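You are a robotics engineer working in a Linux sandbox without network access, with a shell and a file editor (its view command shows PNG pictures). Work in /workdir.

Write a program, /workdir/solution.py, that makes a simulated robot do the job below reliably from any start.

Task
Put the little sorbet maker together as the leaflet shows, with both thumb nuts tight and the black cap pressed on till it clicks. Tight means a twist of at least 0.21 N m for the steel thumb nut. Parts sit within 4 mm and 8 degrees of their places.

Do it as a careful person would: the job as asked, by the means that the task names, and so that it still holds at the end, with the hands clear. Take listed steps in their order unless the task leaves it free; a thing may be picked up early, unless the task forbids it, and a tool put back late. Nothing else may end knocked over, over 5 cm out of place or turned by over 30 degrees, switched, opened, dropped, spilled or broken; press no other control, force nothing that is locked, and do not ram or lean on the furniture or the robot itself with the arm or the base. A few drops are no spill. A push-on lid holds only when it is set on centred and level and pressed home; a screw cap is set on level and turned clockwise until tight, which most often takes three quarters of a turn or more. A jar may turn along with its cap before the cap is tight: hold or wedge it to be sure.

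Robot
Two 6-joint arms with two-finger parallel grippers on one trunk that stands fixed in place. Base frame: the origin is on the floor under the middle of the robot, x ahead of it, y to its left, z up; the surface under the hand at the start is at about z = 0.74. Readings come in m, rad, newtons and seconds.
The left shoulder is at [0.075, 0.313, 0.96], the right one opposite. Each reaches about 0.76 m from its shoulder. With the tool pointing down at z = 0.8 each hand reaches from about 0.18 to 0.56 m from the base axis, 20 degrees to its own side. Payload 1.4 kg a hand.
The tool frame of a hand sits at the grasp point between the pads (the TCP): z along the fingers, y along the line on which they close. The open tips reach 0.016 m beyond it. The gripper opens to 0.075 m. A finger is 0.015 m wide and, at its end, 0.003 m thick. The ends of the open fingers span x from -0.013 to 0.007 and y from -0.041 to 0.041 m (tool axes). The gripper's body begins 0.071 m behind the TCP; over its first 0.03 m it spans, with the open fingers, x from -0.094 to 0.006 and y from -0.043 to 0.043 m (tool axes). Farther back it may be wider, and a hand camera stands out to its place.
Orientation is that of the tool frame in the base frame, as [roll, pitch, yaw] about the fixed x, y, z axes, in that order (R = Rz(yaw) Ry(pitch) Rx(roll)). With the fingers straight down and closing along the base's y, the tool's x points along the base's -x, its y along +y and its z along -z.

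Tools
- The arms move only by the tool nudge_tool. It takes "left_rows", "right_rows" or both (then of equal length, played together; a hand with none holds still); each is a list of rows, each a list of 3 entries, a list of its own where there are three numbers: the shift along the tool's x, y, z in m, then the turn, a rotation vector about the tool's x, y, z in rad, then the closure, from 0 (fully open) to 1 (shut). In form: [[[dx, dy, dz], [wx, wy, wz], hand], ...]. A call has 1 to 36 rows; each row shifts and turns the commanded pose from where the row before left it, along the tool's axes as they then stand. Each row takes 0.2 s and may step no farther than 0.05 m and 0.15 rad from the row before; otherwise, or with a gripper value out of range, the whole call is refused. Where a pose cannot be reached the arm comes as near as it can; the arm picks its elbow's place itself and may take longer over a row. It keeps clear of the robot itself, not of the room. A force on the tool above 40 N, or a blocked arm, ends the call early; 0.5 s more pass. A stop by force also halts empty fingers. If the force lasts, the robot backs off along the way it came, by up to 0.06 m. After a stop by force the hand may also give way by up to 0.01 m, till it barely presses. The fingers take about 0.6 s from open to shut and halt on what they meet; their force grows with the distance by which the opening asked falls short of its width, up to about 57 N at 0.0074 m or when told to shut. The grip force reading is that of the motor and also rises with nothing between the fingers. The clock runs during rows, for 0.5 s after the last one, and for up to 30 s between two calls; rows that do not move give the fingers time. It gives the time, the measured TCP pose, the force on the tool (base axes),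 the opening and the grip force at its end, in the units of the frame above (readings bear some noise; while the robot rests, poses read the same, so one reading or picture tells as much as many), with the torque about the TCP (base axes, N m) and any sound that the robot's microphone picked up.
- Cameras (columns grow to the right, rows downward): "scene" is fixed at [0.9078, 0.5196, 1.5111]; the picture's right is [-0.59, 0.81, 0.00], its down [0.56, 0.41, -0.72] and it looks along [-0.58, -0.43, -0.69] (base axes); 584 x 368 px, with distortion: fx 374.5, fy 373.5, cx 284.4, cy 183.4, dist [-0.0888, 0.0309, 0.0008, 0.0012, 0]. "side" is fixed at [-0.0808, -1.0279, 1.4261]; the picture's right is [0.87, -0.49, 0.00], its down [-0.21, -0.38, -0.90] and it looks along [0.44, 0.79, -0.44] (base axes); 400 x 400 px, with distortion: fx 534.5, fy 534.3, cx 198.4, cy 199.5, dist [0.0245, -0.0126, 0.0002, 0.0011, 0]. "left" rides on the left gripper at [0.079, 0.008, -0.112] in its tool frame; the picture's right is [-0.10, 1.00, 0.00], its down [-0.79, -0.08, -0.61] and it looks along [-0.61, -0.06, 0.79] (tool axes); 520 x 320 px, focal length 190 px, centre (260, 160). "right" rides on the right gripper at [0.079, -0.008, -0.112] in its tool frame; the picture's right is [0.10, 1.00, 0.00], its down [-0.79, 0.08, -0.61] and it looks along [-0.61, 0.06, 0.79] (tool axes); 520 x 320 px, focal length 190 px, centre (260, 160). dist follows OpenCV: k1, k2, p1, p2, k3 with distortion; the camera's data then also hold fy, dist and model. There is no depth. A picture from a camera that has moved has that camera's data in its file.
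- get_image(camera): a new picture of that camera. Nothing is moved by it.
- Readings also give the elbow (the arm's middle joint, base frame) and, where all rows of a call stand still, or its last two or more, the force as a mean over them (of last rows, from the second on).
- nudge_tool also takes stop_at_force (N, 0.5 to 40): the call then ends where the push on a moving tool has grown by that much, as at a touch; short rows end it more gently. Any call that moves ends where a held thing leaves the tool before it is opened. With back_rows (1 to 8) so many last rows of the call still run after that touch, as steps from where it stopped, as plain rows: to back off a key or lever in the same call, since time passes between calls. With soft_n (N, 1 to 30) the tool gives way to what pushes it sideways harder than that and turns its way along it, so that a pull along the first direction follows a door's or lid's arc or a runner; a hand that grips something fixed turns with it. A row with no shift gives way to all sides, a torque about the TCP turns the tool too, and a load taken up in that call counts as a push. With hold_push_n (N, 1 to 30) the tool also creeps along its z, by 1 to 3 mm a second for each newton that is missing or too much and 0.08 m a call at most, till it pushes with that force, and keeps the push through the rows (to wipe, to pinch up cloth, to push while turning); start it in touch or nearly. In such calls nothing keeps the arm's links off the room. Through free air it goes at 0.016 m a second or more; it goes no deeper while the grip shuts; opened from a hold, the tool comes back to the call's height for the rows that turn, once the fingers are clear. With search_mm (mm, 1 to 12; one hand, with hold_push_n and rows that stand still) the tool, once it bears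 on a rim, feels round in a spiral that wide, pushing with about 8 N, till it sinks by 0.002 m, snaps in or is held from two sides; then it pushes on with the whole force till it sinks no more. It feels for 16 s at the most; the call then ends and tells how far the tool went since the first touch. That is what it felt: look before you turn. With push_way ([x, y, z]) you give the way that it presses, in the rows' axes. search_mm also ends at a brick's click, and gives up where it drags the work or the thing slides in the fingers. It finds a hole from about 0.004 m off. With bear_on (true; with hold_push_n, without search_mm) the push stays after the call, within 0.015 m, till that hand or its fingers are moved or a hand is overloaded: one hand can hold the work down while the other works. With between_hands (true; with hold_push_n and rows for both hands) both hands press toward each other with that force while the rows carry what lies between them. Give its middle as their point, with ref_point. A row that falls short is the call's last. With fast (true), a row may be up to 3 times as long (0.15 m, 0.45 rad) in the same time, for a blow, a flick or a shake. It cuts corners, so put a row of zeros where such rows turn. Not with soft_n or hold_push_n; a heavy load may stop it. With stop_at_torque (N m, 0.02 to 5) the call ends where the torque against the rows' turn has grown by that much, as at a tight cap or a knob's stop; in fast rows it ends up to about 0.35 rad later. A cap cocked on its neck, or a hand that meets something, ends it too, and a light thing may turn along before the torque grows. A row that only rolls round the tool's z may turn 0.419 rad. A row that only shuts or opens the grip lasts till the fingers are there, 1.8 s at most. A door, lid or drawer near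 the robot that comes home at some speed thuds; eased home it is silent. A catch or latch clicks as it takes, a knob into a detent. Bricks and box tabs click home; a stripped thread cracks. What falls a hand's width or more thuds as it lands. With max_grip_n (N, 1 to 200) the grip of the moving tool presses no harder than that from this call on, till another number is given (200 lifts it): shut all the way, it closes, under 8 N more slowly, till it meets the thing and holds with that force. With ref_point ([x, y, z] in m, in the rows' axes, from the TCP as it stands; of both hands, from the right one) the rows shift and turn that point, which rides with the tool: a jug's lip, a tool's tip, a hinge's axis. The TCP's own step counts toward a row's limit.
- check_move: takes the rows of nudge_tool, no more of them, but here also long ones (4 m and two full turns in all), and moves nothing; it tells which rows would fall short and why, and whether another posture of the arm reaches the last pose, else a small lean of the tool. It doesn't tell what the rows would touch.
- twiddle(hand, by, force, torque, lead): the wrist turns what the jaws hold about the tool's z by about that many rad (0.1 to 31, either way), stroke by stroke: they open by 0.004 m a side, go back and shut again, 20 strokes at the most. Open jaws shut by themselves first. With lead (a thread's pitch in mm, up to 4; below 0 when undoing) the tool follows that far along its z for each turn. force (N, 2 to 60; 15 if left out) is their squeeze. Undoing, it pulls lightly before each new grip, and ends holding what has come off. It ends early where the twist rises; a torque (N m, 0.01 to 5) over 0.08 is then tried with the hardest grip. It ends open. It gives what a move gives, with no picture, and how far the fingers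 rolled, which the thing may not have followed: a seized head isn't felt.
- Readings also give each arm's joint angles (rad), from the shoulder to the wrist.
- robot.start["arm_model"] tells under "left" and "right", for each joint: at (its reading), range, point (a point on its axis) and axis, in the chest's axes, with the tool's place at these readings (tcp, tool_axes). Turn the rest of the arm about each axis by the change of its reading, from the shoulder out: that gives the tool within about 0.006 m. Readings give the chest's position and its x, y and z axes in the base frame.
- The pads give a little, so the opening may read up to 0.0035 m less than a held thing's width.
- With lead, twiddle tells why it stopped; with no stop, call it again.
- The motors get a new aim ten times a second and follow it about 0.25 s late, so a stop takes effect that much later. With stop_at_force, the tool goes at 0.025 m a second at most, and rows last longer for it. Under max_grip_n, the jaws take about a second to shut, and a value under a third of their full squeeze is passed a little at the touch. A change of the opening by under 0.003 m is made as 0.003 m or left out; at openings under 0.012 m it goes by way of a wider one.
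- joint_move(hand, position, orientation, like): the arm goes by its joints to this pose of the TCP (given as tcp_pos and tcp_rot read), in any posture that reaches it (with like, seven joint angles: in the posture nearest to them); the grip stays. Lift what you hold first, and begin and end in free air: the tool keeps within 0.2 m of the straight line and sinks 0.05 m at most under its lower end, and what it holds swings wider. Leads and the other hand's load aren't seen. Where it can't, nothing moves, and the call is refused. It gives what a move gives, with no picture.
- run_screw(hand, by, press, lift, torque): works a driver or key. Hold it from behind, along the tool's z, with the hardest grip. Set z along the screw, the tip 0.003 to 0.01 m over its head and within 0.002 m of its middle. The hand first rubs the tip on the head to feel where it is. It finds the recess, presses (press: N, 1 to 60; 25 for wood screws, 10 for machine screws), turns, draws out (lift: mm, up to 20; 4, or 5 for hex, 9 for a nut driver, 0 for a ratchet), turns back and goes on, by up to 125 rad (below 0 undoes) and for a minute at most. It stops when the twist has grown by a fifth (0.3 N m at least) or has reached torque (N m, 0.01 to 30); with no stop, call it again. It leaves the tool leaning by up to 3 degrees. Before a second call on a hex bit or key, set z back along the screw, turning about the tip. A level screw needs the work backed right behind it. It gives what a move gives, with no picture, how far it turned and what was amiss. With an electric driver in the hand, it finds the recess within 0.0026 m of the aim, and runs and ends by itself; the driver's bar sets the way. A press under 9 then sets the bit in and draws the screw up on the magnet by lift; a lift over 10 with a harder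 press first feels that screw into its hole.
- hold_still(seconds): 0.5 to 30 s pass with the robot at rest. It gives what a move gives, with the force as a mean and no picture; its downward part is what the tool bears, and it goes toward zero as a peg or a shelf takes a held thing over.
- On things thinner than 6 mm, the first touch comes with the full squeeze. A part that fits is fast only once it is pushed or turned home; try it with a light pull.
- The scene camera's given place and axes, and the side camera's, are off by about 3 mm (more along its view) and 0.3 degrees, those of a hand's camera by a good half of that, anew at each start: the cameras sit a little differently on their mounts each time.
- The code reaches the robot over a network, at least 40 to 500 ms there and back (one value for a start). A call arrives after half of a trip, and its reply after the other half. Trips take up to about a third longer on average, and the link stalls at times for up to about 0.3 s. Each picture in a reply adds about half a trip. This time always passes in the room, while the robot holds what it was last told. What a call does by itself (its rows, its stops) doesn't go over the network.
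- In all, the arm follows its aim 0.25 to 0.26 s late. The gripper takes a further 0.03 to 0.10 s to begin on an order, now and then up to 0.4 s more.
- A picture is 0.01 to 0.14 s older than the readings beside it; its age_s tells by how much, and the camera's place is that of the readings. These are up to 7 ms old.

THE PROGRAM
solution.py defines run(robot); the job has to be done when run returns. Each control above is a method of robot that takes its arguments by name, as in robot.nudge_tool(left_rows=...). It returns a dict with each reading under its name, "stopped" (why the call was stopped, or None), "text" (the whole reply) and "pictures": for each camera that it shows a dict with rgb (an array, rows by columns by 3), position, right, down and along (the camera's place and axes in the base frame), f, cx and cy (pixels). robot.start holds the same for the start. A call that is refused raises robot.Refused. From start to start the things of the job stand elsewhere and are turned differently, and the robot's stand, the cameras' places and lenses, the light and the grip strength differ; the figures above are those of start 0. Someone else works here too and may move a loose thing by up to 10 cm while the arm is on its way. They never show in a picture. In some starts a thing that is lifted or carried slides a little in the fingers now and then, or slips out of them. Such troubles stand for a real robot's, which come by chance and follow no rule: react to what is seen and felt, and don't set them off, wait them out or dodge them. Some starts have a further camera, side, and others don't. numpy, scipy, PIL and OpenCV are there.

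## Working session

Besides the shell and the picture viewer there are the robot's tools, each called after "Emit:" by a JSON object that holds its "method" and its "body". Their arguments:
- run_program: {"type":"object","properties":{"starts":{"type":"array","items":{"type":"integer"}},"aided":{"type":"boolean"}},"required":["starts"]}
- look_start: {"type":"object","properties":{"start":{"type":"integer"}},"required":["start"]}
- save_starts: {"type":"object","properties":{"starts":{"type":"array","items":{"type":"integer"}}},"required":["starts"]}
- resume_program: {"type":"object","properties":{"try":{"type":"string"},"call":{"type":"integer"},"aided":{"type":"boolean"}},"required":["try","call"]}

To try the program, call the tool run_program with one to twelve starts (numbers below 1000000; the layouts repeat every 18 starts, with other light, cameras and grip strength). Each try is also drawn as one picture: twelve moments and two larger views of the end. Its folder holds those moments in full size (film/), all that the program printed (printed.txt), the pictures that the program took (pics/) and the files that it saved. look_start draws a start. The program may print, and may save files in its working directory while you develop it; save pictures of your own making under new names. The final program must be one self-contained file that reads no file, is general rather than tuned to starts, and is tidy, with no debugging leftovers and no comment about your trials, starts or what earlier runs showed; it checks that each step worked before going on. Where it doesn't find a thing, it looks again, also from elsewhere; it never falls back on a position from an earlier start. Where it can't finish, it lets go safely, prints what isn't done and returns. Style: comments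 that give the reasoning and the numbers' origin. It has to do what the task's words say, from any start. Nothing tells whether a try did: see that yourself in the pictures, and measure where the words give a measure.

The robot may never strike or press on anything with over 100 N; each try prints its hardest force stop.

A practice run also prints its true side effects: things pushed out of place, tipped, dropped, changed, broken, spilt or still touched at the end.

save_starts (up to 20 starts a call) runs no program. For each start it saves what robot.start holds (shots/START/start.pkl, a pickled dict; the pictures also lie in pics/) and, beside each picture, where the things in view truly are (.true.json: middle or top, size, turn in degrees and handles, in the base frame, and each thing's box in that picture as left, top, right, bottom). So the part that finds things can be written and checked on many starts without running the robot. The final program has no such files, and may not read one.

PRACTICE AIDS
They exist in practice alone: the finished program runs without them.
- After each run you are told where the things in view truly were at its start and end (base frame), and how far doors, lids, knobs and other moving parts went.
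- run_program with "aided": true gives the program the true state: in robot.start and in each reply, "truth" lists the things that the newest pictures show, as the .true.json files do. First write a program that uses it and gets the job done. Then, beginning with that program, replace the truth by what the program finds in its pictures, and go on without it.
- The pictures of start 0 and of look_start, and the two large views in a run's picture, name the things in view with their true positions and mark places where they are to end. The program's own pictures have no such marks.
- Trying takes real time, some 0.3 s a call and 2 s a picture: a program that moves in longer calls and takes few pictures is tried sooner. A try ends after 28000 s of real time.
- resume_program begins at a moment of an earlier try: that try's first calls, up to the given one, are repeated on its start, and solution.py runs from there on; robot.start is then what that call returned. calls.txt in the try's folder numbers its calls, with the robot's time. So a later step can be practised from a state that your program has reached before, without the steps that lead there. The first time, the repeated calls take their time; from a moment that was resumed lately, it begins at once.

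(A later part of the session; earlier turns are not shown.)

```bash
cd /workdir && ls && cat build.sh && wc -l src/*.py
```

```text
L
__pycache__
ba0.py
base.py
build.sh
dev.py
devlib.py
drop.py
drop2.py
exp1.py
exp2.py
exp3.py
exp4.py
fit0.py
kin.py
mock.py
mont.py
pics
rec.py
runs
shots
solution.py
src
src_bak1
src_bak10
src_bak2
src_bak3
src_bak4
src_bak5
src_bak6
src_bak7
src_bak8
src_bak9
start0
sub.py
t1.py
t10.py
t2.py
t3.py
t4.py
t5.py
t6.py
t7.py
t8.py
t9.py
tmp
up.py
#!/bin/bash
# build.sh mains... : solution.py = src/*.py + mains
cat src/*.py "$@" > solution.py; python3 -m py_compile solution.py
   121 src/a_math.py
    73 src/b_kin.py
   204 src/c_arm.py
   231 src/d_view.py
   215 src/e_shape.py
    88 src/f_parts.py
   246 src/g_fit.py
    99 src/h_find.py
   119 src/h_plan.py
   209 src/i_grasp.py
   329 src/j_scene.py
   766 src/k_job.py
  2700 total
```

```bash
cd /workdir && cat src/a_math.py src/b_kin.py src/c_arm.py
```

```text
import contextlib
import copy
import dataclasses
import functools
import itertools

import cv2
import numpy as np
from scipy import sparse
from scipy.ndimage import maximum_filter1d
from scipy.sparse.csgraph import connected_components
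from scipy.spatial import ConvexHull
from scipy.spatial.transform import Rotation

# ----------------------------------------------------------------------------
# Geometry helpers. A pose is a 4x4 matrix; most helpers also take stacks.
# ----------------------------------------------------------------------------
EX, EY, EZ = np.eye(3)
DEG = np.pi / 180
MM = 0.001


def unit(v):
    return v / np.maximum(np.linalg.norm(v, axis=-1, keepdims=True), 1e-12)


def norm(v):
    return np.linalg.norm(v, axis=-1)


def wrap(angle, period=2 * np.pi):
    return (angle + period / 2) % period - period / 2


def shift(*xyz):
    """Pose that shifts by a vector, or by x, y, z."""
    v = np.asarray(xyz[0] if len(xyz) == 1 else xyz, float)
    T = np.broadcast_to(np.eye(4), v.shape[:-1] + (4, 4)).copy()
    T[..., :3, 3] = v
    return T


def spin(axis, angle):
    """Pose that turns about the coordinate axis 0, 1 or 2."""
    angle = np.asarray(angle, float)
    T = np.broadcast_to(np.eye(4), angle.shape + (4, 4)).copy()
    i, j = (axis + 1) % 3, (axis + 2) % 3
    T[..., i, i] = T[..., j, j] = np.cos(angle)
    T[..., j, i] = np.sin(angle)
    T[..., i, j] = -np.sin(angle)
    return T


def make_pose(position, R):
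    T = shift(position)
    T[..., :3, :3] = R
    return T


def inv(T):
    R = np.swapaxes(T[..., :3, :3], -1, -2)
    return make_pose(-(R @ T[..., :3, 3:])[..., 0], R)


def apply(T, points):
    return points @ np.swapaxes(T[..., :3, :3], -1, -2) + (T[..., None, :3, 3] if T.ndim > 2 else T[:3, 3])


def moved(T, step):
    """T shifted by step[:3] and turned about its own origin by step[3:] (base axes)."""
    return make_pose(T[:3, 3] + step[:3], Rotation.from_rotvec(step[3:]).as_matrix() @ T[:3, :3])


def difference(A, B):
    """The step for which moved(B, step) is A."""
    return np.r_[A[:3, 3] - B[:3, 3], Rotation.from_matrix(A[:3, :3] @ B[:3, :3].T).as_rotvec()]


def carried(lever):
    """How a step of a pose shifts and turns another that is fixed to it, lever away (6x6)."""
    return np.block([[np.eye(3), np.cross(np.eye(3), lever).T], [np.zeros((3, 3)), np.eye(3)]])


def heading(T):
    """Turn about the vertical of a pose that stands about upright."""
    return np.arctan2(T[1, 0] - T[0, 1], T[0, 0] + T[1, 1])


def tilt(T):
    return np.arccos(np.clip(T[2, 2], -1, 1))


def upright(position, yaw=0.0):
    return shift(position) @ spin(2, yaw)


def line(A, B, step=0.01, turn=0.05):
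    """Poses on the straight way from A (left out) to B."""
    d = difference(B, A)
    n = max(1, int(np.ceil(max(norm(d[:3]) / step, norm(d[3:]) / turn))))
    return np.array([moved(A, d * i / n) for i in range(1, n + 1)])


def grid(reach, step):
    """Points round zero, as far as reach (one number for each axis) and step apart."""
    axes = [np.arange(-(r // step), r // step + 1) * step for r in np.asarray(reach) + 1e-9]
    return np.stack(np.meshgrid(*axes), -1).reshape(-1, len(axes))


def ramp(count, rise):
    """count shares that go from 0 to 1 in the first rise steps, and back in the last."""
    return np.minimum(np.minimum(range(count), range(count)[::-1]) / rise, 1)


class Trouble(Exception):
    """A step did not work; the text says what was seen or felt."""


class DeadEnd(Exception):
    """As Trouble, where trying again would not help."""


# ----------------------------------------------------------------------------
# Kinematics. Lengths and ranges are those of robot.start["arm_model"]. Both
# arms use the same joint signs here: swing, shoulder, elbow, wrist pitch, wrist
# yaw and roll, all zero with the upper arm upright and the tool pointing ahead.
# ----------------------------------------------------------------------------
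SHOULDER = {"left": np.array([0.06, 0.3, 0.96]), "right": np.array([0.06, -0.3, 0.96])}
LINKS = np.array([[0, 0, 0], [0.02, 0, 0], [0, 0, 0.264], [0.245, 0, 0.06], [0.074, 0, 0], [0, 0, 0]])
JOINT_AXES = [2, 1, 1, 1, 2, 0]
FLANGE_TO_TCP = shift(0.1663, 0, -0.044) @ spin(1, np.pi / 2)
# The elbow's lower end is where the arm is almost straight, not its stop.
Q_MIN = np.array([-2.0, -1.53, -1.15, -1.535, -1.535, -2.059])
Q_MAX = np.array([2.0, 2.05, 1.48, 1.535, 1.535, 2.059])
# Rough masses of the links after the shoulder (kg), only to shape the sag.
LINK_MASS = np.array([1.47, 0.98, 0.47, 0.40, 0.70])
GRAVITY = -9.81 * EZ
NO_LOAD = np.zeros(4)       # a load is its centre in the tool frame and its mass


def joint_frames(side, q):
    """The frames after each joint and, last, the TCP's: shape (..., 7, 4, 4)."""
    T, frames = shift(SHOULDER[side]), []
    for j in range(6):
        T = T @ shift(LINKS[j]) @ spin(JOINT_AXES[j], q[..., j])
        frames.append(T)
    return np.stack(frames + [T @ FLANGE_TO_TCP], -3)


def forward(side, q):
    return joint_frames(side, q)[..., 6, :, :]


def jacobian(frames, point):
    """Shift of a point on the hand and turn of the hand for each joint (6x6)."""
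    axes = frames[range(6), :3, JOINT_AXES]
    return np.vstack([np.cross(axes, point - frames[:6, :3, 3]).T, axes.T])


def inverse(side, T):
    """Joint angles with the elbow up; NaN where the pose is too far away."""
    F = T @ inv(FLANGE_TO_TCP)
    wrist = F[..., :3, 3] - SHOULDER[side]
    swing = np.arctan2(wrist[..., 1], wrist[..., 0])
    R = spin(2, -swing) @ F
    pitch = wrap(np.arctan2(-R[..., 2, 0], R[..., 0, 0]) - 1.2) + 1.2
    yaw = np.arcsin(np.clip(R[..., 1, 0], -1, 1))
    roll = np.arctan2(-R[..., 1, 2], R[..., 1, 1])
    x = np.hypot(wrist[..., 0], wrist[..., 1]) - LINKS[1, 0] - LINKS[4, 0] * np.cos(pitch)
    z = wrist[..., 2] + LINKS[4, 0] * np.sin(pitch)
    upper, fore = LINKS[2, 2], norm(LINKS[3])
    with np.errstate(invalid="ignore"):
        bend = np.arccos((x * x + z * z - upper ** 2 - fore ** 2) / (2 * upper * fore))
    shoulder = np.arctan2(x, z) - np.arctan2(fore * np.sin(bend), upper + fore * np.cos(bend))
    elbow = bend - np.arctan2(LINKS[3, 0], LINKS[3, 2])
    return np.stack([swing, shoulder, elbow, pitch - shoulder - elbow, yaw, roll], -1)


def joint_room(q):
    """Distance to the nearest joint limit (rad); below zero out of reach."""
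    return np.nan_to_num(np.minimum(q - Q_MIN, Q_MAX - q), nan=-1).min(-1)


def gravity_torque(frames):
    """Torque of the links' weight on each joint."""
    origins = frames[..., :3, 3]
    hand = apply(frames[..., 6, :, :], np.array([[-0.04, 0, -0.09]]))
    centres = np.concatenate([(origins[..., 1:5, :] + origins[..., 2:6, :]) / 2, hand], -2)
    torques = []
    for j, first in enumerate([0, 0, 1, 2, 3, 4]):
        moment = LINK_MASS[first:] @ (centres[..., first:, :] - origins[..., j, None, :])
        torques.append((frames[..., j, :3, JOINT_AXES[j]] * np.cross(moment, GRAVITY)).sum(-1))
    return np.stack(torques, -1)


# ----------------------------------------------------------------------------
# One arm: its readings, its calibration and the rows that move it.
# ----------------------------------------------------------------------------
# How far a moving joint trails its command, and half the play of its gear
# (rad); both measured by moving single joints to and fro under the camera.
FRICTION_LAG = np.array([5.0, 10.0, 10.0, 8.0, 7.5, 5.0]) * 1e-3
GEAR_PLAY = np.array([2.8, 0.65, 0.3, 0.2, 0.8, 0.8]) * 1e-3
# The joints' springiness (N m/rad), from how far they sag under the parts' weights.
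STIFFNESS = np.array([80, 80, 80, 10, 10, 10])
# Half the play that the arm's own weight takes up, and the torque (N m) that it needs for that.
WEIGHT_PLAY = np.array([0, 5.0, 0, 2.0, 1.6, 0]) * 1e-3
PLAY_TORQUE = np.array([1, 0.3, 1, 0.08, 0.08, 1])
# Unknowns of the calibration: joint offsets, sag per N m, the place of the arm's foot and that of the camera
# on its mount. Their expected values and spreads are from fits to some thousand pictures in all postures.
OFFSET, SAG, FOOT, MOUNT = (slice(6 * i, 6 * i + 6) for i in range(4))
ERROR_MEAN = np.r_[[0, 0, -1, 0, 0, 0], [0, 0.8, 1.05, 4.2, 10.5, 45], [3, 0, -1, 0, -17, 0], [0] * 6] * 1e-3
ERROR_SPREAD = np.r_[[7, 7, 7, 45, 25, 50], [0.001, 0.15, 0.4, 0.5, 1, 10], [11, 3, 3, 3, 6, 3],
                     [1.6, 1.6, 1.6, 2, 2, 6]] * 1e-3
FULL_OPENING = 0.075
EMPTY = 2.5 * MM    # the fingers close farther than this only on nothing; on the can's round wall they read 4 mm


def camera_pose(picture):
    u, _, vt = np.linalg.svd(np.array([picture[axis] for axis in ("right", "down", "along")]).T)
    return make_pose(picture["position"], u @ vt)


def camera_mount(side):
    """The hand camera's pose in the tool frame, as the readings have it."""
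    sign = 1 if side == "left" else -1
    R = Rotation.from_euler("xyz", [-37.77, 0, 90 + sign * 5.6], degrees=True).as_matrix()
    return make_pose([0.079, sign * 0.0077, -0.1124], R)


class Arm:
    def __init__(self, robot, side):
        self.robot, self.side = robot, side
        self.errors = ERROR_MEAN.copy()
        self.way = np.zeros(6)      # each joint's last direction of travel, -1 to 1
        self.play = np.zeros(6)     # where each gear stands in its play, -1 to 1
        self.bias = np.zeros(6)     # command less reading, apart from friction
        self.skew = np.zeros(6)     # the camera's reading less the tool's, which is constant in the base frame
        self.closure, self.load = 0.0, NO_LOAD
        self.held = self.grip = None    # the body in the fingers, and its pose in the tool frame
        self.first_grip = None          # that pose as it was when they closed, or after the body slid in them
        self.sounds = []
        self.read(robot.start)
        self.aim = forward(side, self.q)    # the commanded pose, which no reading tells
        self.goal = self.q.copy()           # the joint angles that the command should give

    def read(self, reply):
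        side = self.side
        R = Rotation.from_euler("xyz", reply[side + "_tcp_rot"]).as_matrix()
        self.q = inverse(side, make_pose(reply[side + "_tcp_pos"], R))
        self.opening = reply[side + "_opening"]
        self.force = np.array(reply[side + "_ft_force"])
        self.torque = np.array(reply[side + "_ft_torque"])
        self.sounds.append(str(reply.get("heard")))
        self.reply = reply
        extra = [l for l in reply.get('text', '').split('\n') if l and (not l.startswith(('t:', 'left', 'right', 'chest')) or l.startswith(('left hand', 'right hand')))]  #dbg
        if reply is not self.robot.start and (extra or reply['stopped']): print('   >>', reply['t'], reply['stopped'], extra, [k for k in reply if not k.startswith(('left', 'right', 'chest', 'stopped', 'text', 't', 'pictures', 'real'))])  #dbg

    def angles(self, camera):
        """The joint readings that go with a reading of the camera's pose, which is less noisy than the tool's."""
        return inverse(self.side, moved(camera, -self.skew) @ inv(camera_mount(self.side)))

    def true_frames(self, q, play):
        """Joint frames with the calibration's corrections applied."""
        e = self.errors
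        torque = gravity_torque(joint_frames(self.side, q))
        frames = joint_frames(self.side, q + e[OFFSET] + e[SAG] * torque - GEAR_PLAY * play
                              + WEIGHT_PLAY * np.tanh(torque / PLAY_TORQUE))
        foot = shift(SHOULDER[self.side])
        return moved(foot, e[FOOT]) @ inv(foot) @ frames

    def mount(self):
        return moved(camera_mount(self.side), self.errors[MOUNT])

    @property
    def frames(self):
        return self.true_frames(self.q, self.play)

    @property
    def pose(self):
        """Where the TCP truly is."""
        return self.frames[6]

    @property
    def target(self):
        """Where the TCP was last sent."""
        return self.true_frames(self.goal, self.play)[6]

    def solve(self, T, play=0.0):
        """The joint readings at which the TCP truly is at T; NaN out of reach."""
        q = inverse(self.side, T)
        for _ in range(3):
            q = inverse(self.side, forward(self.side, q) @ inv(self.true_frames(q, play)[..., 6, :, :]) @ T)
        return q

    def reach(self, T):
        """As solve, for poses that the arm has to reach."""
        q = self.solve(T, self.play)
        if not joint_room(q).min() > 0:
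            raise Trouble(f"the {self.side} arm cannot reach where it has to go")
        return q

    def within_reach(self, poses, play):
        """The joint path through those of the poses that the arm reaches."""
        path = self.solve(poses, play)
        fine = joint_room(path) > 0.03      # the commands lie up to 0.02 rad beyond the path
        if fine.mean() < 0.5:
            raise Trouble(f"the {self.side} arm cannot reach where it has to go")
        return path[fine]

    def command(self, q, push=0.0):
        """The pose to ask for, so that the joints come to rest at q and push with this force at the load's centre."""
        frames = self.true_frames(q, 0.0)
        # The robot makes up for the weight of its links, but not for what the hand holds.
        torque = (push - self.load[3] * GRAVITY) @ jacobian(frames, apply(frames[6], self.load[:3]))[:3]
        return forward(self.side, np.clip(q + self.bias + FRICTION_LAG * self.way + torque / STIFFNESS, Q_MIN, Q_MAX))

    def rows(self, path, push=0.0):
        """Rows that lead the joints through path."""
        rows = []
        for q, pushing in zip(path, np.broadcast_to(push, (len(path), 3))):
            change = q - self.goal
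            self.way = np.clip(self.way + change / 0.003, -1, 1)
            self.play = np.clip(self.play + change / GEAR_PLAY, -1, 1)
            self.goal = q
            for aim in line(self.aim, self.command(q, pushing), 0.048, 0.145):
                # The robot rounds the rows; rounded here already, they add up to a known pose.
                step = difference(inv(self.aim) @ aim, np.eye(4))
                step = np.r_[step[:3].round(4), step[3:].round(3)]
                rows.append([step[:3].tolist(), step[3:].tolist(), float(self.closure)])
                self.aim = self.aim @ moved(np.eye(4), step)
        return rows

    def finger_rows(self, opening):
        """A row that only moves the fingers; it lasts till they are there."""
        self.closure = float(np.clip(1 - opening / FULL_OPENING, 0, 1))
        return [[[0.0] * 3, [0.0] * 3, self.closure]]

    def play_rows(self, rows, **options):
        """Returns why the rows were stopped early, if they were."""
        for first in range(0, len(rows), 36):
            self.read(self.robot.nudge_tool(**{self.side + "_rows": rows[first:first + 36]}, **options))
            # A row that is out of reach ends the call too, but only the reply's text tells of it.
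            if stopped := self.reply["stopped"] or ("out of reach" if "out of reach" in self.reply["text"] else None):
                self.relax()
                return stopped
        # Friction and light touches keep a joint off its goal by some hundredths of a radian at most.
        if np.abs(self.goal - self.q).max() > 0.15:
            self.relax()
            return "held back"
        return "emptied" if self.held and self.opening < EMPTY else None

    def follow(self, path, push=0.0, **options):
        """Play a joint path, 0.2 s a point."""
        return self.play_rows(self.rows(path, push), **options)

    def run(self, path, push=0.0):
        """Play a joint path on which nothing should stop the arm."""
        if stopped := self.follow(path, push):
            raise Trouble(f"the {self.side} arm was {stopped}")

    def relax(self):
        """Command the hand to where it is; after a stop the robot has changed the command in a way of its own."""
        self.freeze()
        self.aim = self.command(self.goal)
        self.resync()

    def learn(self):
        """In free air, take a little of what the joints still miss into the next commands; most of it is chance."""
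        self.bias += 0.1 * np.clip(self.goal - self.q, -0.015, 0.015)

    def resync(self):
        """Make sure of the commanded pose: unlike the rows, joint_move takes it as a whole."""
        angles = Rotation.from_matrix(self.aim[:3, :3]).as_euler("xyz")
        with contextlib.suppress(self.robot.Refused):
            self.read(self.robot.joint_move(hand=self.side, position=self.aim[:3, 3].tolist(),
                                            orientation=angles.tolist(), like=self.reply[self.side + "_joint angles"]))

    def glide(self, corners, pace=0.13):
        """Straight joint moves from corner to corner, each begun and ended gently."""
        path = [self.goal]
        for q in corners:
            n = int(np.ceil(np.abs(q - path[-1]).max() / pace)) + 3
            speeds = np.minimum(np.minimum(np.arange(n) + 0.7, np.arange(n)[::-1] + 0.3) / 2.5, 1)
            path += list(path[-1] + np.outer(np.cumsum(speeds) / speeds.sum(), q - path[-1]))
        return self.follow(path[1:])

    def freeze(self):
        """Command the joints to where they are, so that friction holds those that are not moved next."""
        self.goal, self.way = self.q.copy(), np.zeros(6)

    def straight(self, T, step=0.008):
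        """The joint path on which the TCP goes straight from its target to T."""
        return self.reach(line(self.target, T, step, 6 * step))

    def withdraw(self, way):
        """Shift the hand by way, or as far along it as the arm reaches."""
        path = self.solve(line(self.target, shift(way) @ self.target, 0.008), self.play)
        self.run(list(itertools.takewhile(lambda q: joint_room(q) > 0.01, path)))
```

```bash
cd /workdir && cat src/d_view.py src/e_shape.py
```

```text
# ----------------------------------------------------------------------------
# Pictures of the hand cameras, and the calibration of the arms from them.
# ----------------------------------------------------------------------------
# A finger in slices from its tip: z, from x, to x, thickness (tool frame, mm).
FINGER = np.array([[16, -5, 5, 3], [0, -13, 7, 7], [-55, -64, 13, 25], [-69, -94, 13, 27]]) * MM


def gripper_corners(opening):
    """Corners of the two fingers and of the gripper's body (tool frame)."""
    finger = np.array([[x, opening / 2 + y, z] for z, *xs, thick in FINGER for x in xs for y in (0, thick)])
    body = np.array(list(itertools.product([-0.094, 0.01], [-0.043, 0.043], [-0.069, -0.105])))
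    return [finger, finger * [1, -1, 1], body]


GREEN, RED, BLACK = range(3)
# What the calibration leaves unexplained in a picture's pose (m, rad): in its own postures, and in far other ones.
VIEW_SPREAD = np.array([0.4 * MM] * 3 + [0.0008] * 3)
LOOSE_VIEW = np.array([2.5 * MM] * 3 + [0.008] * 3)


class View:
    """A picture of a hand's camera, with the state of the arm when it was taken."""

    def __init__(self, arm, picture):
        self.arm, self.rgb, self.f = arm, picture["rgb"], picture["f"]
        # Array indices count from the middle of the first pixel.
        self.centre = np.array([picture["cx"], picture["cy"]]) - 0.5
        self.reading = camera_pose(picture)
        self.skew = difference(self.reading, forward(arm.side, arm.q) @ camera_mount(arm.side))
        self.q, self.play, self.opening = arm.angles(self.reading), arm.play.copy(), arm.opening
        self.rest = np.zeros(6)
        self.place(self.rest)
        self.spread, self.blockers = VIEW_SPREAD, []
        self.clear = np.pad(self.free_mask(3)[2:-2, 2:-2], 2)
        # Lightness and colour; the colour counts extra, as green on grey differs in little else.
        smooth = cv2.GaussianBlur(self.rgb.astype(np.float32), (0, 0), 0.6)
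        self.colour = cv2.cvtColor(smooth, cv2.COLOR_RGB2YCrCb) * np.float32([1, 1.5, 1.5])
        # How green, red and black each pixel is, up to 255. Wood has under 2.2 times as much red as green.
        r, g, b = np.moveaxis(smooth, 2, 0)
        tints = 14 * (g - r) / (r + g + 20) - 0.7, 8 * (r - 2.2 * g) / (r + g + b + 20) - 0.25, 2.5 - smooth.max(2) / 35
        self.tints = np.uint8(255 * np.clip(np.dstack(tints), 0, 1))
        self.faint = 5.0        # step in colour per pixel at which an edge counts half
        self.field = cv2.GaussianBlur(edge_field(self.colour, self.faint) * (self.clear > 0)[..., None], (0, 0), 0.8)

    def place(self, rest):
        """Set the camera's pose from the calibration and a small rest beyond it."""
        self.frames = self.arm.true_frames(self.q, self.play)
        self.camera = moved(self.frames[6] @ self.arm.mount(), rest)
        self.tool = self.camera @ inv(self.arm.mount())

    def set_camera(self, camera):
        self.rest = difference(camera, self.frames[6] @ self.arm.mount())
        self.place(self.rest)

    def by_errors(self):
        """Derivative of the camera's pose by the arm's calibration unknowns."""
        position, R = self.camera[:3, 3], self.tool[:3, :3]
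        joints = jacobian(self.frames, position)
        foot = carried(position - SHOULDER[self.arm.side])
        return np.hstack([joints, joints * gravity_torque(self.frames), foot, np.kron(np.eye(2), R)])

    def project(self, points):
        """Pixels and depths of points in the base frame."""
        c = (points - self.camera[:3, 3]) @ self.camera[:3, :3]
        return c[..., :2] / np.maximum(c[..., 2:], 1e-3) * self.f + self.centre, c[..., 2]

    def rays(self, pixels):
        c = np.concatenate([(pixels - self.centre) / self.f, np.ones(pixels.shape[:-1] + (1,))], -1)
        return unit(c @ self.camera[:3, :3].T)

    def by_point(self, points):
        """Derivative of the pixels by the points: shape (n, 2, 3)."""
        R = self.camera[:3, :3]
        c = (points - self.camera[:3, 3]) @ R
        z = np.maximum(c[:, 2], 1e-3)[:, None, None]
        return self.f / z * (R.T[None, :2] - c[:, :2, None] / z * R[:, 2])

    def free_mask(self, margin):
        """Nonzero where the hand's own gripper does not cover the picture."""
        mask = np.full(self.rgb.shape[:2], 255, np.uint8)
        for corners in gripper_corners(self.opening):
            pixels = self.project(apply(self.tool, corners))[0]
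            cv2.fillConvexPoly(mask, cv2.convexHull(np.round(pixels).astype(np.int32)), 0)
        mask[280:, 150:370] = 0     # the wrist behind the body
        return cv2.erode(mask, cv2.getStructuringElement(cv2.MORPH_ELLIPSE, (2 * margin + 1,) * 2))


def find_features(view):
    sift = cv2.SIFT_create(1500, contrastThreshold=0.02, enable_precise_upscale=True)
    keys, codes = sift.detectAndCompute(cv2.cvtColor(view.rgb, cv2.COLOR_RGB2GRAY), view.free_mask(9))
    return np.array([key.pt for key in keys]), np.sqrt(codes / codes.sum(1, keepdims=True))


def match_features(a, b, features_a, features_b, gate):
    """Index pairs of like features whose rays pass each other within gate (rad)."""
    (pixels_a, codes_a), (pixels_b, codes_b) = features_a, features_b
    rays_a, rays_b = a.rays(pixels_a), b.rays(pixels_b)
    base = unit(b.camera[:3, 3] - a.camera[:3, 3])
    possible = ((np.abs(unit(np.cross(base, rays_a)) @ rays_b.T) < gate) & (rays_a @ rays_b.T > 0.5)
                & ((rays_a @ base)[:, None] - rays_b @ base > -gate))
    cost = np.where(possible, 2 - 2 * codes_a @ codes_b.T, 4)
    best, second = np.partition(cost, 1, axis=1)[:, :2].T
    partner = cost.argmin(1)
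    i = np.flatnonzero((best < 0.64 * second) & (best < 0.22) & (cost.argmin(0)[partner] == np.arange(len(cost))))
    j = partner[i]
    if gate > 0.05:
        # While the poses are still degrees off, the pairs must agree among themselves.
        if len(i) < 15:
            return i[:0], j[:0]
        _, agree = cv2.findEssentialMat((pixels_a[i] - a.centre) / a.f, (pixels_b[j] - b.centre) / b.f, np.eye(3),
                                        cv2.USAC_ACCURATE, 0.999, 0.8 / a.f)
        keep = agree[:, 0] > 0 if agree is not None and agree.sum() >= 12 else np.zeros(len(i), bool)
        i, j = i[keep], j[keep]
    return i, j


def feature_tracks(views, features, gate):
    """Features that show the same point: view index, point index and pixel of each."""
    starts = np.cumsum([0] + [len(pixels) for pixels, _ in features])
    links = [np.zeros((0, 2), int)]
    for m, n in itertools.combinations(range(len(views)), 2):
        if views[m].camera[:3, 2] @ views[n].camera[:3, 2] > 0.4:
            i, j = match_features(views[m], views[n], features[m], features[n], gate)
            links.append(np.c_[i + starts[m], j + starts[n]])
    links = np.vstack(links)
    graph = sparse.coo_matrix((np.ones(len(links)), links.T), shape=(starts[-1],) * 2)
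    count, point = connected_components(graph, directed=False)
    view = np.repeat(np.arange(len(views)), np.diff(starts))
    size = np.bincount(point)
    distinct = np.bincount(np.unique(point * len(views) + view) // len(views), minlength=count)
    keep = (size[point] >= 2) & (distinct[point] == size[point])
    return view[keep], np.unique(point[keep], return_inverse=True)[1], np.vstack([f[0] for f in features])[keep]


def feature_equations(views, tracks, scale):
    """Normal equations for the cameras' poses, the points triangulated and taken out."""
    view, point, pixels = tracks
    count = point.max() + 1
    origin = np.array([v.camera[:3, 3] for v in views])[view]

    def per_point(values):
        total = np.zeros((count,) + values.shape[1:])
        np.add.at(total, point, values)
        return total

    rays, miss, by_point = np.zeros((len(view), 3)), np.zeros((len(view), 2)), np.zeros((len(view), 2, 3))
    for k, v in enumerate(views):
        rays[view == k] = v.rays(pixels[view == k])
    across = np.eye(3) - rays[:, :, None] * rays[:, None]
    points = np.linalg.solve(per_point(across) + 1e-7 * np.eye(3), per_point(across @ origin[..., None]))[..., 0]
    depth = np.zeros(len(view))
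    for repeat in range(3):
        for k, v in enumerate(views):
            own = view == k
            seen, depth[own] = v.project(points[point[own]])
            miss[own], by_point[own] = seen - pixels[own], v.by_point(points[point[own]])
        in_front = per_point(1.0 * ((depth < 0.08) | (depth > 20)))[point] == 0
        weight = in_front / (1 + (miss ** 2).sum(1) / scale ** 2) ** 2 / 0.3 ** 2
        weighted = np.swapaxes(by_point, 1, 2) * weight[:, None, None]
        spread = np.linalg.inv(per_point(weighted @ by_point) + 0.01 * np.eye(3))
        step = -(spread @ per_point(weighted @ miss[..., None]))[..., 0]
        if repeat < 2:
            points += step
    miss += (by_point @ step[point][..., None])[..., 0]
    by_camera = np.concatenate([-by_point, np.cross(by_point, (points[point] - origin)[:, None])], 2)
    weighted = np.swapaxes(by_camera, 1, 2) * weight[:, None, None]
    coupling = np.zeros((len(views), 6, count, 3))
    coupling[view, :, point, :] = weighted @ by_point
    coupling = coupling.reshape(-1, count, 3)
    H = -np.einsum("apj,pjk->apk", coupling, spread).reshape(len(coupling), -1) @ coupling.reshape(len(coupling), -1).T
    g = np.zeros(6 * len(views))
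    for k in range(len(views)):
        own, block = view == k, slice(6 * k, 6 * k + 6)
        H[block, block] += (weighted[own] @ by_camera[own]).sum(0)
        g[block] = (weighted[own] @ miss[own][..., None]).sum(0)[:, 0]
    return H, g


# The spread of a body's pose when it stands on the table.
STANDING = np.array([0.05, 0.05, 0.5 * MM, 0.003, 0.003, 0.5])


def adjust(arms, views, H, g, bodies=()):
    """One step of the arms' error models, from normal equations for the cameras and for bodies on the table."""
    size, count = len(ERROR_MEAN) * len(arms), len(views)
    A = np.hstack([np.zeros((len(g), size)), np.eye(len(g))])
    for k, view in enumerate(views):
        first = len(ERROR_MEAN) * arms.index(view.arm)
        A[6 * k:6 * k + 6, first:first + len(ERROR_MEAN)] = view.by_errors()
    standing = [difference(b.pose, upright([*b.position[:2], TABLE], heading(b.pose))) for b in bodies]
    off = np.concatenate([arm.errors - ERROR_MEAN for arm in arms] + [view.rest for view in views] + standing)
    stiffness = np.concatenate([ERROR_SPREAD] * len(arms) + [VIEW_SPREAD] * count + [STANDING] * len(bodies)) ** -2
    step = -np.linalg.solve(A.T @ H @ A + np.diag(stiffness), A.T @ g + stiffness * off)
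    for arm, change in zip(arms, np.split(step[:size], len(arms))):
        arm.errors = arm.errors + change
    changes = step[size:].reshape(-1, 6)
    for view, change in zip(views, changes):
        view.rest = view.rest + change
        view.place(view.rest)
    for body, change in zip(bodies, changes[count:]):
        body.pose = moved(body.pose, change)


def calibrate(arms, views):
    """Fit both arms' error models to the features that the pictures share; returns these."""
    for arm in arms:
        arm.skew = np.mean([view.skew for view in views if view.arm is arm], 0)
    for view in views:
        view.q = view.arm.angles(view.reading)
        view.place(view.rest)
    features = [find_features(view) for view in views]
    # The first matches allow for the 6 degrees by which the readings may be off.
    for gate, scales in ((0.14, (8, 6, 4, 3, 2, 1.5, 1, 1)), (0.008, (1, 0.8, 0.8, 0.8))):
        tracks = feature_tracks(views, features, gate)
        if len(tracks[0]) < 50:
            raise Trouble("the pictures show too little to calibrate the arms")
        for scale in scales:
            adjust(arms, views, *feature_equations(views, tracks, scale))
    return tracks


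def level(arms, views, tracks, bodies):
    """Calibrate on, with bodies that stand on the table; that also makes the table level, at its nominal height."""
    for reach in (2, 1.5, 1, 1):
        # The shapes are a few tenths of a millimetre off all over, so their many edges count less.
        H, g = (0.03 * part for part in edge_equations(views, bodies, (), reach))
        by_features, pull = feature_equations(views, tracks, 0.8)
        H[:len(pull), :len(pull)] += by_features
        g[:len(pull)] += pull
        adjust(arms, views, H, g, bodies)

# ----------------------------------------------------------------------------
# Shapes: the edges that a picture should show of a thing, and what it hides.
# ----------------------------------------------------------------------------
class Shape:
    """A thing made of turned and prismatic pieces; sizes are given in mm."""

    def __init__(self, name, spacing=1.5, folds=0):
        self.name, self.spacing = name, spacing * MM
        self.folds = folds      # how often it looks the same in a full turn; 0 if it is round
        self.points, self.tangents, self.hull = np.zeros((3, 0, 3))     # its sharp edges, and all its extremes
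        self.walls, self.discs, self.bends, self.blocks, self.pinches, self.spots = [], [], [], [], [], {}

    def add(self, points, tangents):
        self.points = np.vstack([self.points, points])
        self.tangents = np.vstack([self.tangents, np.broadcast_to(tangents, points.shape)])
        return self.cover(points)

    def cover(self, points):
        self.hull = np.vstack([self.hull, points])
        self.low, self.high = self.hull.min(0), self.hull.max(0)
        self.middle, self.size = (self.low + self.high) / 2, norm(self.high - self.low)
        return self

    def shares(self, length):
        n = max(2, round(length / self.spacing))
        return (np.arange(n) + 0.5) / n

    def edge(self, a, b):
        a, b = np.array(a) * MM, np.array(b) * MM
        return self.add(a + np.outer(self.shares(norm(b - a)), b - a), unit(b - a))

    def outline(self, corners, z):
        for a, b in zip(corners, np.roll(corners, -1, 0)):
            self.edge([*a, z], [*b, z])
        return self

    def ring(self, radius, z, at):
        """Points on a level circle, and their outward directions."""
        angle = 2 * np.pi * self.shares(2 * np.pi * radius * MM)
        out = np.c_[np.cos(angle), np.sin(angle), 0 * angle]
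        return (radius * out + [*at, z]) * MM, out

    def circle(self, radius, z, at=(0, 0)):
        points, out = self.ring(radius, z, at)
        return self.add(points, np.cross(EZ, out))

    def turned(self, profile, at=(0, 0), smooth=()):
        """A piece turned about z from (radius, z) points; smooth ones show only where they are its outline."""
        for i, (radius, z) in enumerate(profile):
            points, out = self.ring(radius, z, at)
            self.cover(points)
            if radius > 0 and i not in smooth:
                self.add(points, np.cross(EZ, out))
            elif radius > 0 and 0 < i < len(profile) - 1:
                normals = [dz * out - dr * EZ for dr, dz in np.diff(profile[i - 1:i + 2], axis=0)]
                self.bends.append((points, np.cross(EZ, out), np.array(normals)))
        for (r0, z0), (r1, z1) in itertools.pairwise(np.array(profile) * MM):
            (self.discs if z0 == z1 else self.walls).append((np.array([*at, 0]) * MM, r0, z0, r1, z1))
        return self

    def prism(self, corners, z0, z1):
        self.outline(corners, z0).outline(corners, z1)
        for corner in corners:
            self.edge([*corner, z0], [*corner, z1])
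        return self.block(np.array([[*corner, z] for corner in corners for z in (z0, z1)]) * MM)

    def box(self, x, y, z):
        return self.prism(rectangle(x, y), *z)

    def block(self, corners):
        """A convex piece (m) that hides things but adds no edges."""
        self.blocks.append(np.unique(ConvexHull(corners).equations.round(6), axis=0))
        return self.cover(corners)

    def slab(self, x, y, z):
        return self.block(np.array(list(itertools.product(x, y, z))) * MM)

    def paint(self, tint, spots):
        """Spots inside the thing that show this tint from every side."""
        self.spots[tint] = np.array(spots) * MM
        return self

    def skin(self):
        """Points about a centimetre apart on the edges and round walls."""
        ring = np.array([[np.cos(a), np.sin(a), 0] for a in np.arange(0, 360, 15) * DEG])
        points = np.vstack([self.points] + [at + (r0 + (r1 - r0) * s) * ring + (z0 + (z1 - z0) * s) * EZ
                                            for at, r0, z0, r1, z1 in self.walls for s in np.linspace(0, 1, 10)])
        return points[np.unique(np.floor(points / 0.012), axis=0, return_index=True)[1]]

    def pinch(self, centre, axes, width, cost=0.0):
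        """A place to grip: its middle, the lines on which the fingers may close there, and its width."""
        for axis in np.atleast_2d(axes):
            self.pinches.append((np.array(centre) * MM, axis, width * MM, cost))
        return self

    def edges_from(self, eye):
        """Sharp edges and the outlines of round walls as seen from eye (own frame)."""
        points, tangents = [self.points], [self.tangents]
        for ring, along, normals in self.bends:
            outline = (normals * (eye - ring)).sum(2).prod(0) < 0
            points.append(ring[outline])
            tangents.append(along[outline])
        for at, r0, z0, r1, z1 in self.walls:
            x, y, z = eye - at
            share = (r0 + (r1 - r0) * (z - z0) / (z1 - z0)) / np.hypot(x, y)
            if z1 > z0 and abs(share) < 1:
                for angle in np.arctan2(y, x) + np.arccos(share) * np.array([-1, 1]):
                    out = np.array([np.cos(angle), np.sin(angle), 0])
                    a, b = at + r0 * out + z0 * EZ, at + r1 * out + z1 * EZ
                    points.append(a + np.outer(self.shares(norm(b - a)), b - a))
                    tangents.append(np.broadcast_to(unit(b - a), points[-1].shape))
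        return np.vstack(points), np.vstack(tangents)

    def hides(self, eye, points):
        """Which points lie behind this shape as seen from eye (own frame)."""
        ray = points - eye
        end = 1 - 1.2 * MM / norm(ray)      # a point on the surface does not hide itself
        hidden = np.zeros(len(points), bool)
        with np.errstate(divide="ignore", invalid="ignore"):
            for at, r0, z0, r1, z1 in self.walls:
                e, slope = eye - at, (r1 - r0) / (z1 - z0)
                radius = r0 + slope * (e[2] - z0)
                a = ray[:, 0] ** 2 + ray[:, 1] ** 2 - (slope * ray[:, 2]) ** 2
                b = ray[:, :2] @ e[:2] - radius * slope * ray[:, 2]
                root = np.sqrt(b * b - a * (e[:2] @ e[:2] - radius ** 2))
                for t in ((-b - root) / a, (-b + root) / a):
                    z = e[2] + t * ray[:, 2]
                    hidden |= (t > 0) & (t < end) & ((z - z0) * (z - z1) < 0)
            for at, r0, z, r1, _ in self.discs:
                t = (z - eye[2]) / ray[:, 2]
                radius = norm((eye - at + t[:, None] * ray)[:, :2])
                hidden |= (t > 0) & (t < end) & ((radius - r0) * (radius - r1) < 0)
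            for faces in self.blocks:
                speed = ray @ faces[:, :3].T
                t = -(faces[:, :3] @ eye + faces[:, 3] + 0.1 * MM) / speed
                hidden |= np.where(speed < 0, t, 0).max(1) < np.minimum(np.where(speed >= 0, t, 1).min(1), end)
        return hidden

    def distance(self, points):
        """Distance of points (own frame) from the surface; below zero inside a block."""
        least = np.full(len(points), np.inf)
        for at, r0, z0, r1, z1 in self.walls + self.discs:
            r, z = np.hypot(points[:, 0] - at[0], points[:, 1] - at[1]) - r0, points[:, 2] - z0
            t = np.clip((r * (r1 - r0) + z * (z1 - z0)) / ((r1 - r0) ** 2 + (z1 - z0) ** 2), 0, 1)
            least = np.minimum(least, np.hypot(r - t * (r1 - r0), z - t * (z1 - z0)))
        for faces in self.blocks:
            least = np.minimum(least, (faces[:, :3] @ points.T + faces[:, 3:]).max(0))
        return least


def rectangle(x, y):
    """Corners from two ranges; a single number is a width about zero."""
    (x0, x1), (y0, y1) = ((-v / 2, v / 2) if np.isscalar(v) else v for v in (x, y))
    return np.array([[x0, y0], [x1, y0], [x1, y1], [x0, y1]])


def hexagon(across_flats):
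    angle = np.arange(6) * 60 * DEG
    return across_flats / np.sqrt(3) * np.c_[np.cos(angle), np.sin(angle)]


class Body:
    """A shape at a pose.

    For a fit it also has the pose at which it is expected (in the frame of its base, if it rides
    on one) and the spread (m, rad; base axes) that it may have about that.
    """

    def __init__(self, shape, pose, spread=None, expected=None, base=None):
        self.shape, self.pose, self.spread = shape, pose, spread
        self.expected, self.base = pose if expected is None else expected, base
        self.score = self.seen = 0.0
        self.lost = False       # whether it has to be looked for anew

    @property
    def position(self):
        return self.pose[:3, 3]


def in_sight(view, points, bodies):
    """Which points are in the picture and hidden neither by bodies nor by a hand."""
    pixels, depth = view.project(points)
    keep = (depth > 0.02) & (sample(view.clear, pixels) > 252)
    eye = view.camera[:3, 3]
    rays = unit(points - eye)
    for body in [*bodies, *view.blockers]:
        # Only rays that pass through the ball round a body need the exact test.
        middle = apply(body.pose, body.shape.middle) - eye
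        near = keep & (middle @ middle - np.maximum(rays @ middle, 0) ** 2 < body.shape.size ** 2 / 4)
        if near.any():
            back = inv(body.pose)
            keep[near] = ~body.shape.hides(apply(back, eye), apply(back, points[near]))
    return keep


def visible_edges(view, body, others):
    """Edge points of body in sight: points, pixels, normals in the picture, weights."""
    points, tangents = body.shape.edges_from(apply(inv(body.pose), view.camera[:3, 3]))
    points, tangents = apply(body.pose, points), tangents @ body.pose[:3, :3].T
    keep = in_sight(view, points, [body, *others])
    points, pixels = points[keep], view.project(points[keep])[0]
    along = (view.by_point(points) @ tangents[keep][..., None])[..., 0]
    # Points that crowd in the picture tell no more than one every 3 pixels would.
    weights = np.minimum(norm(along) * body.shape.spacing / 3, 1)
    return points, pixels, unit(along)[:, ::-1] * [1, -1], weights


def sample(image, pixels):
    """Bilinear look-up; zero outside the picture."""
    flat = pixels.reshape(-1, 2).astype(np.float32)
    grid = np.pad(flat, ((0, -len(flat) % 1024 or 1024), (0, 0))).reshape(-1, 1024, 2)
    values = cv2.remap(image, grid, None, cv2.INTER_LINEAR)
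    return values.reshape(-1, *image.shape[2:])[:len(flat)].reshape(pixels.shape[:-1] + image.shape[2:])
```

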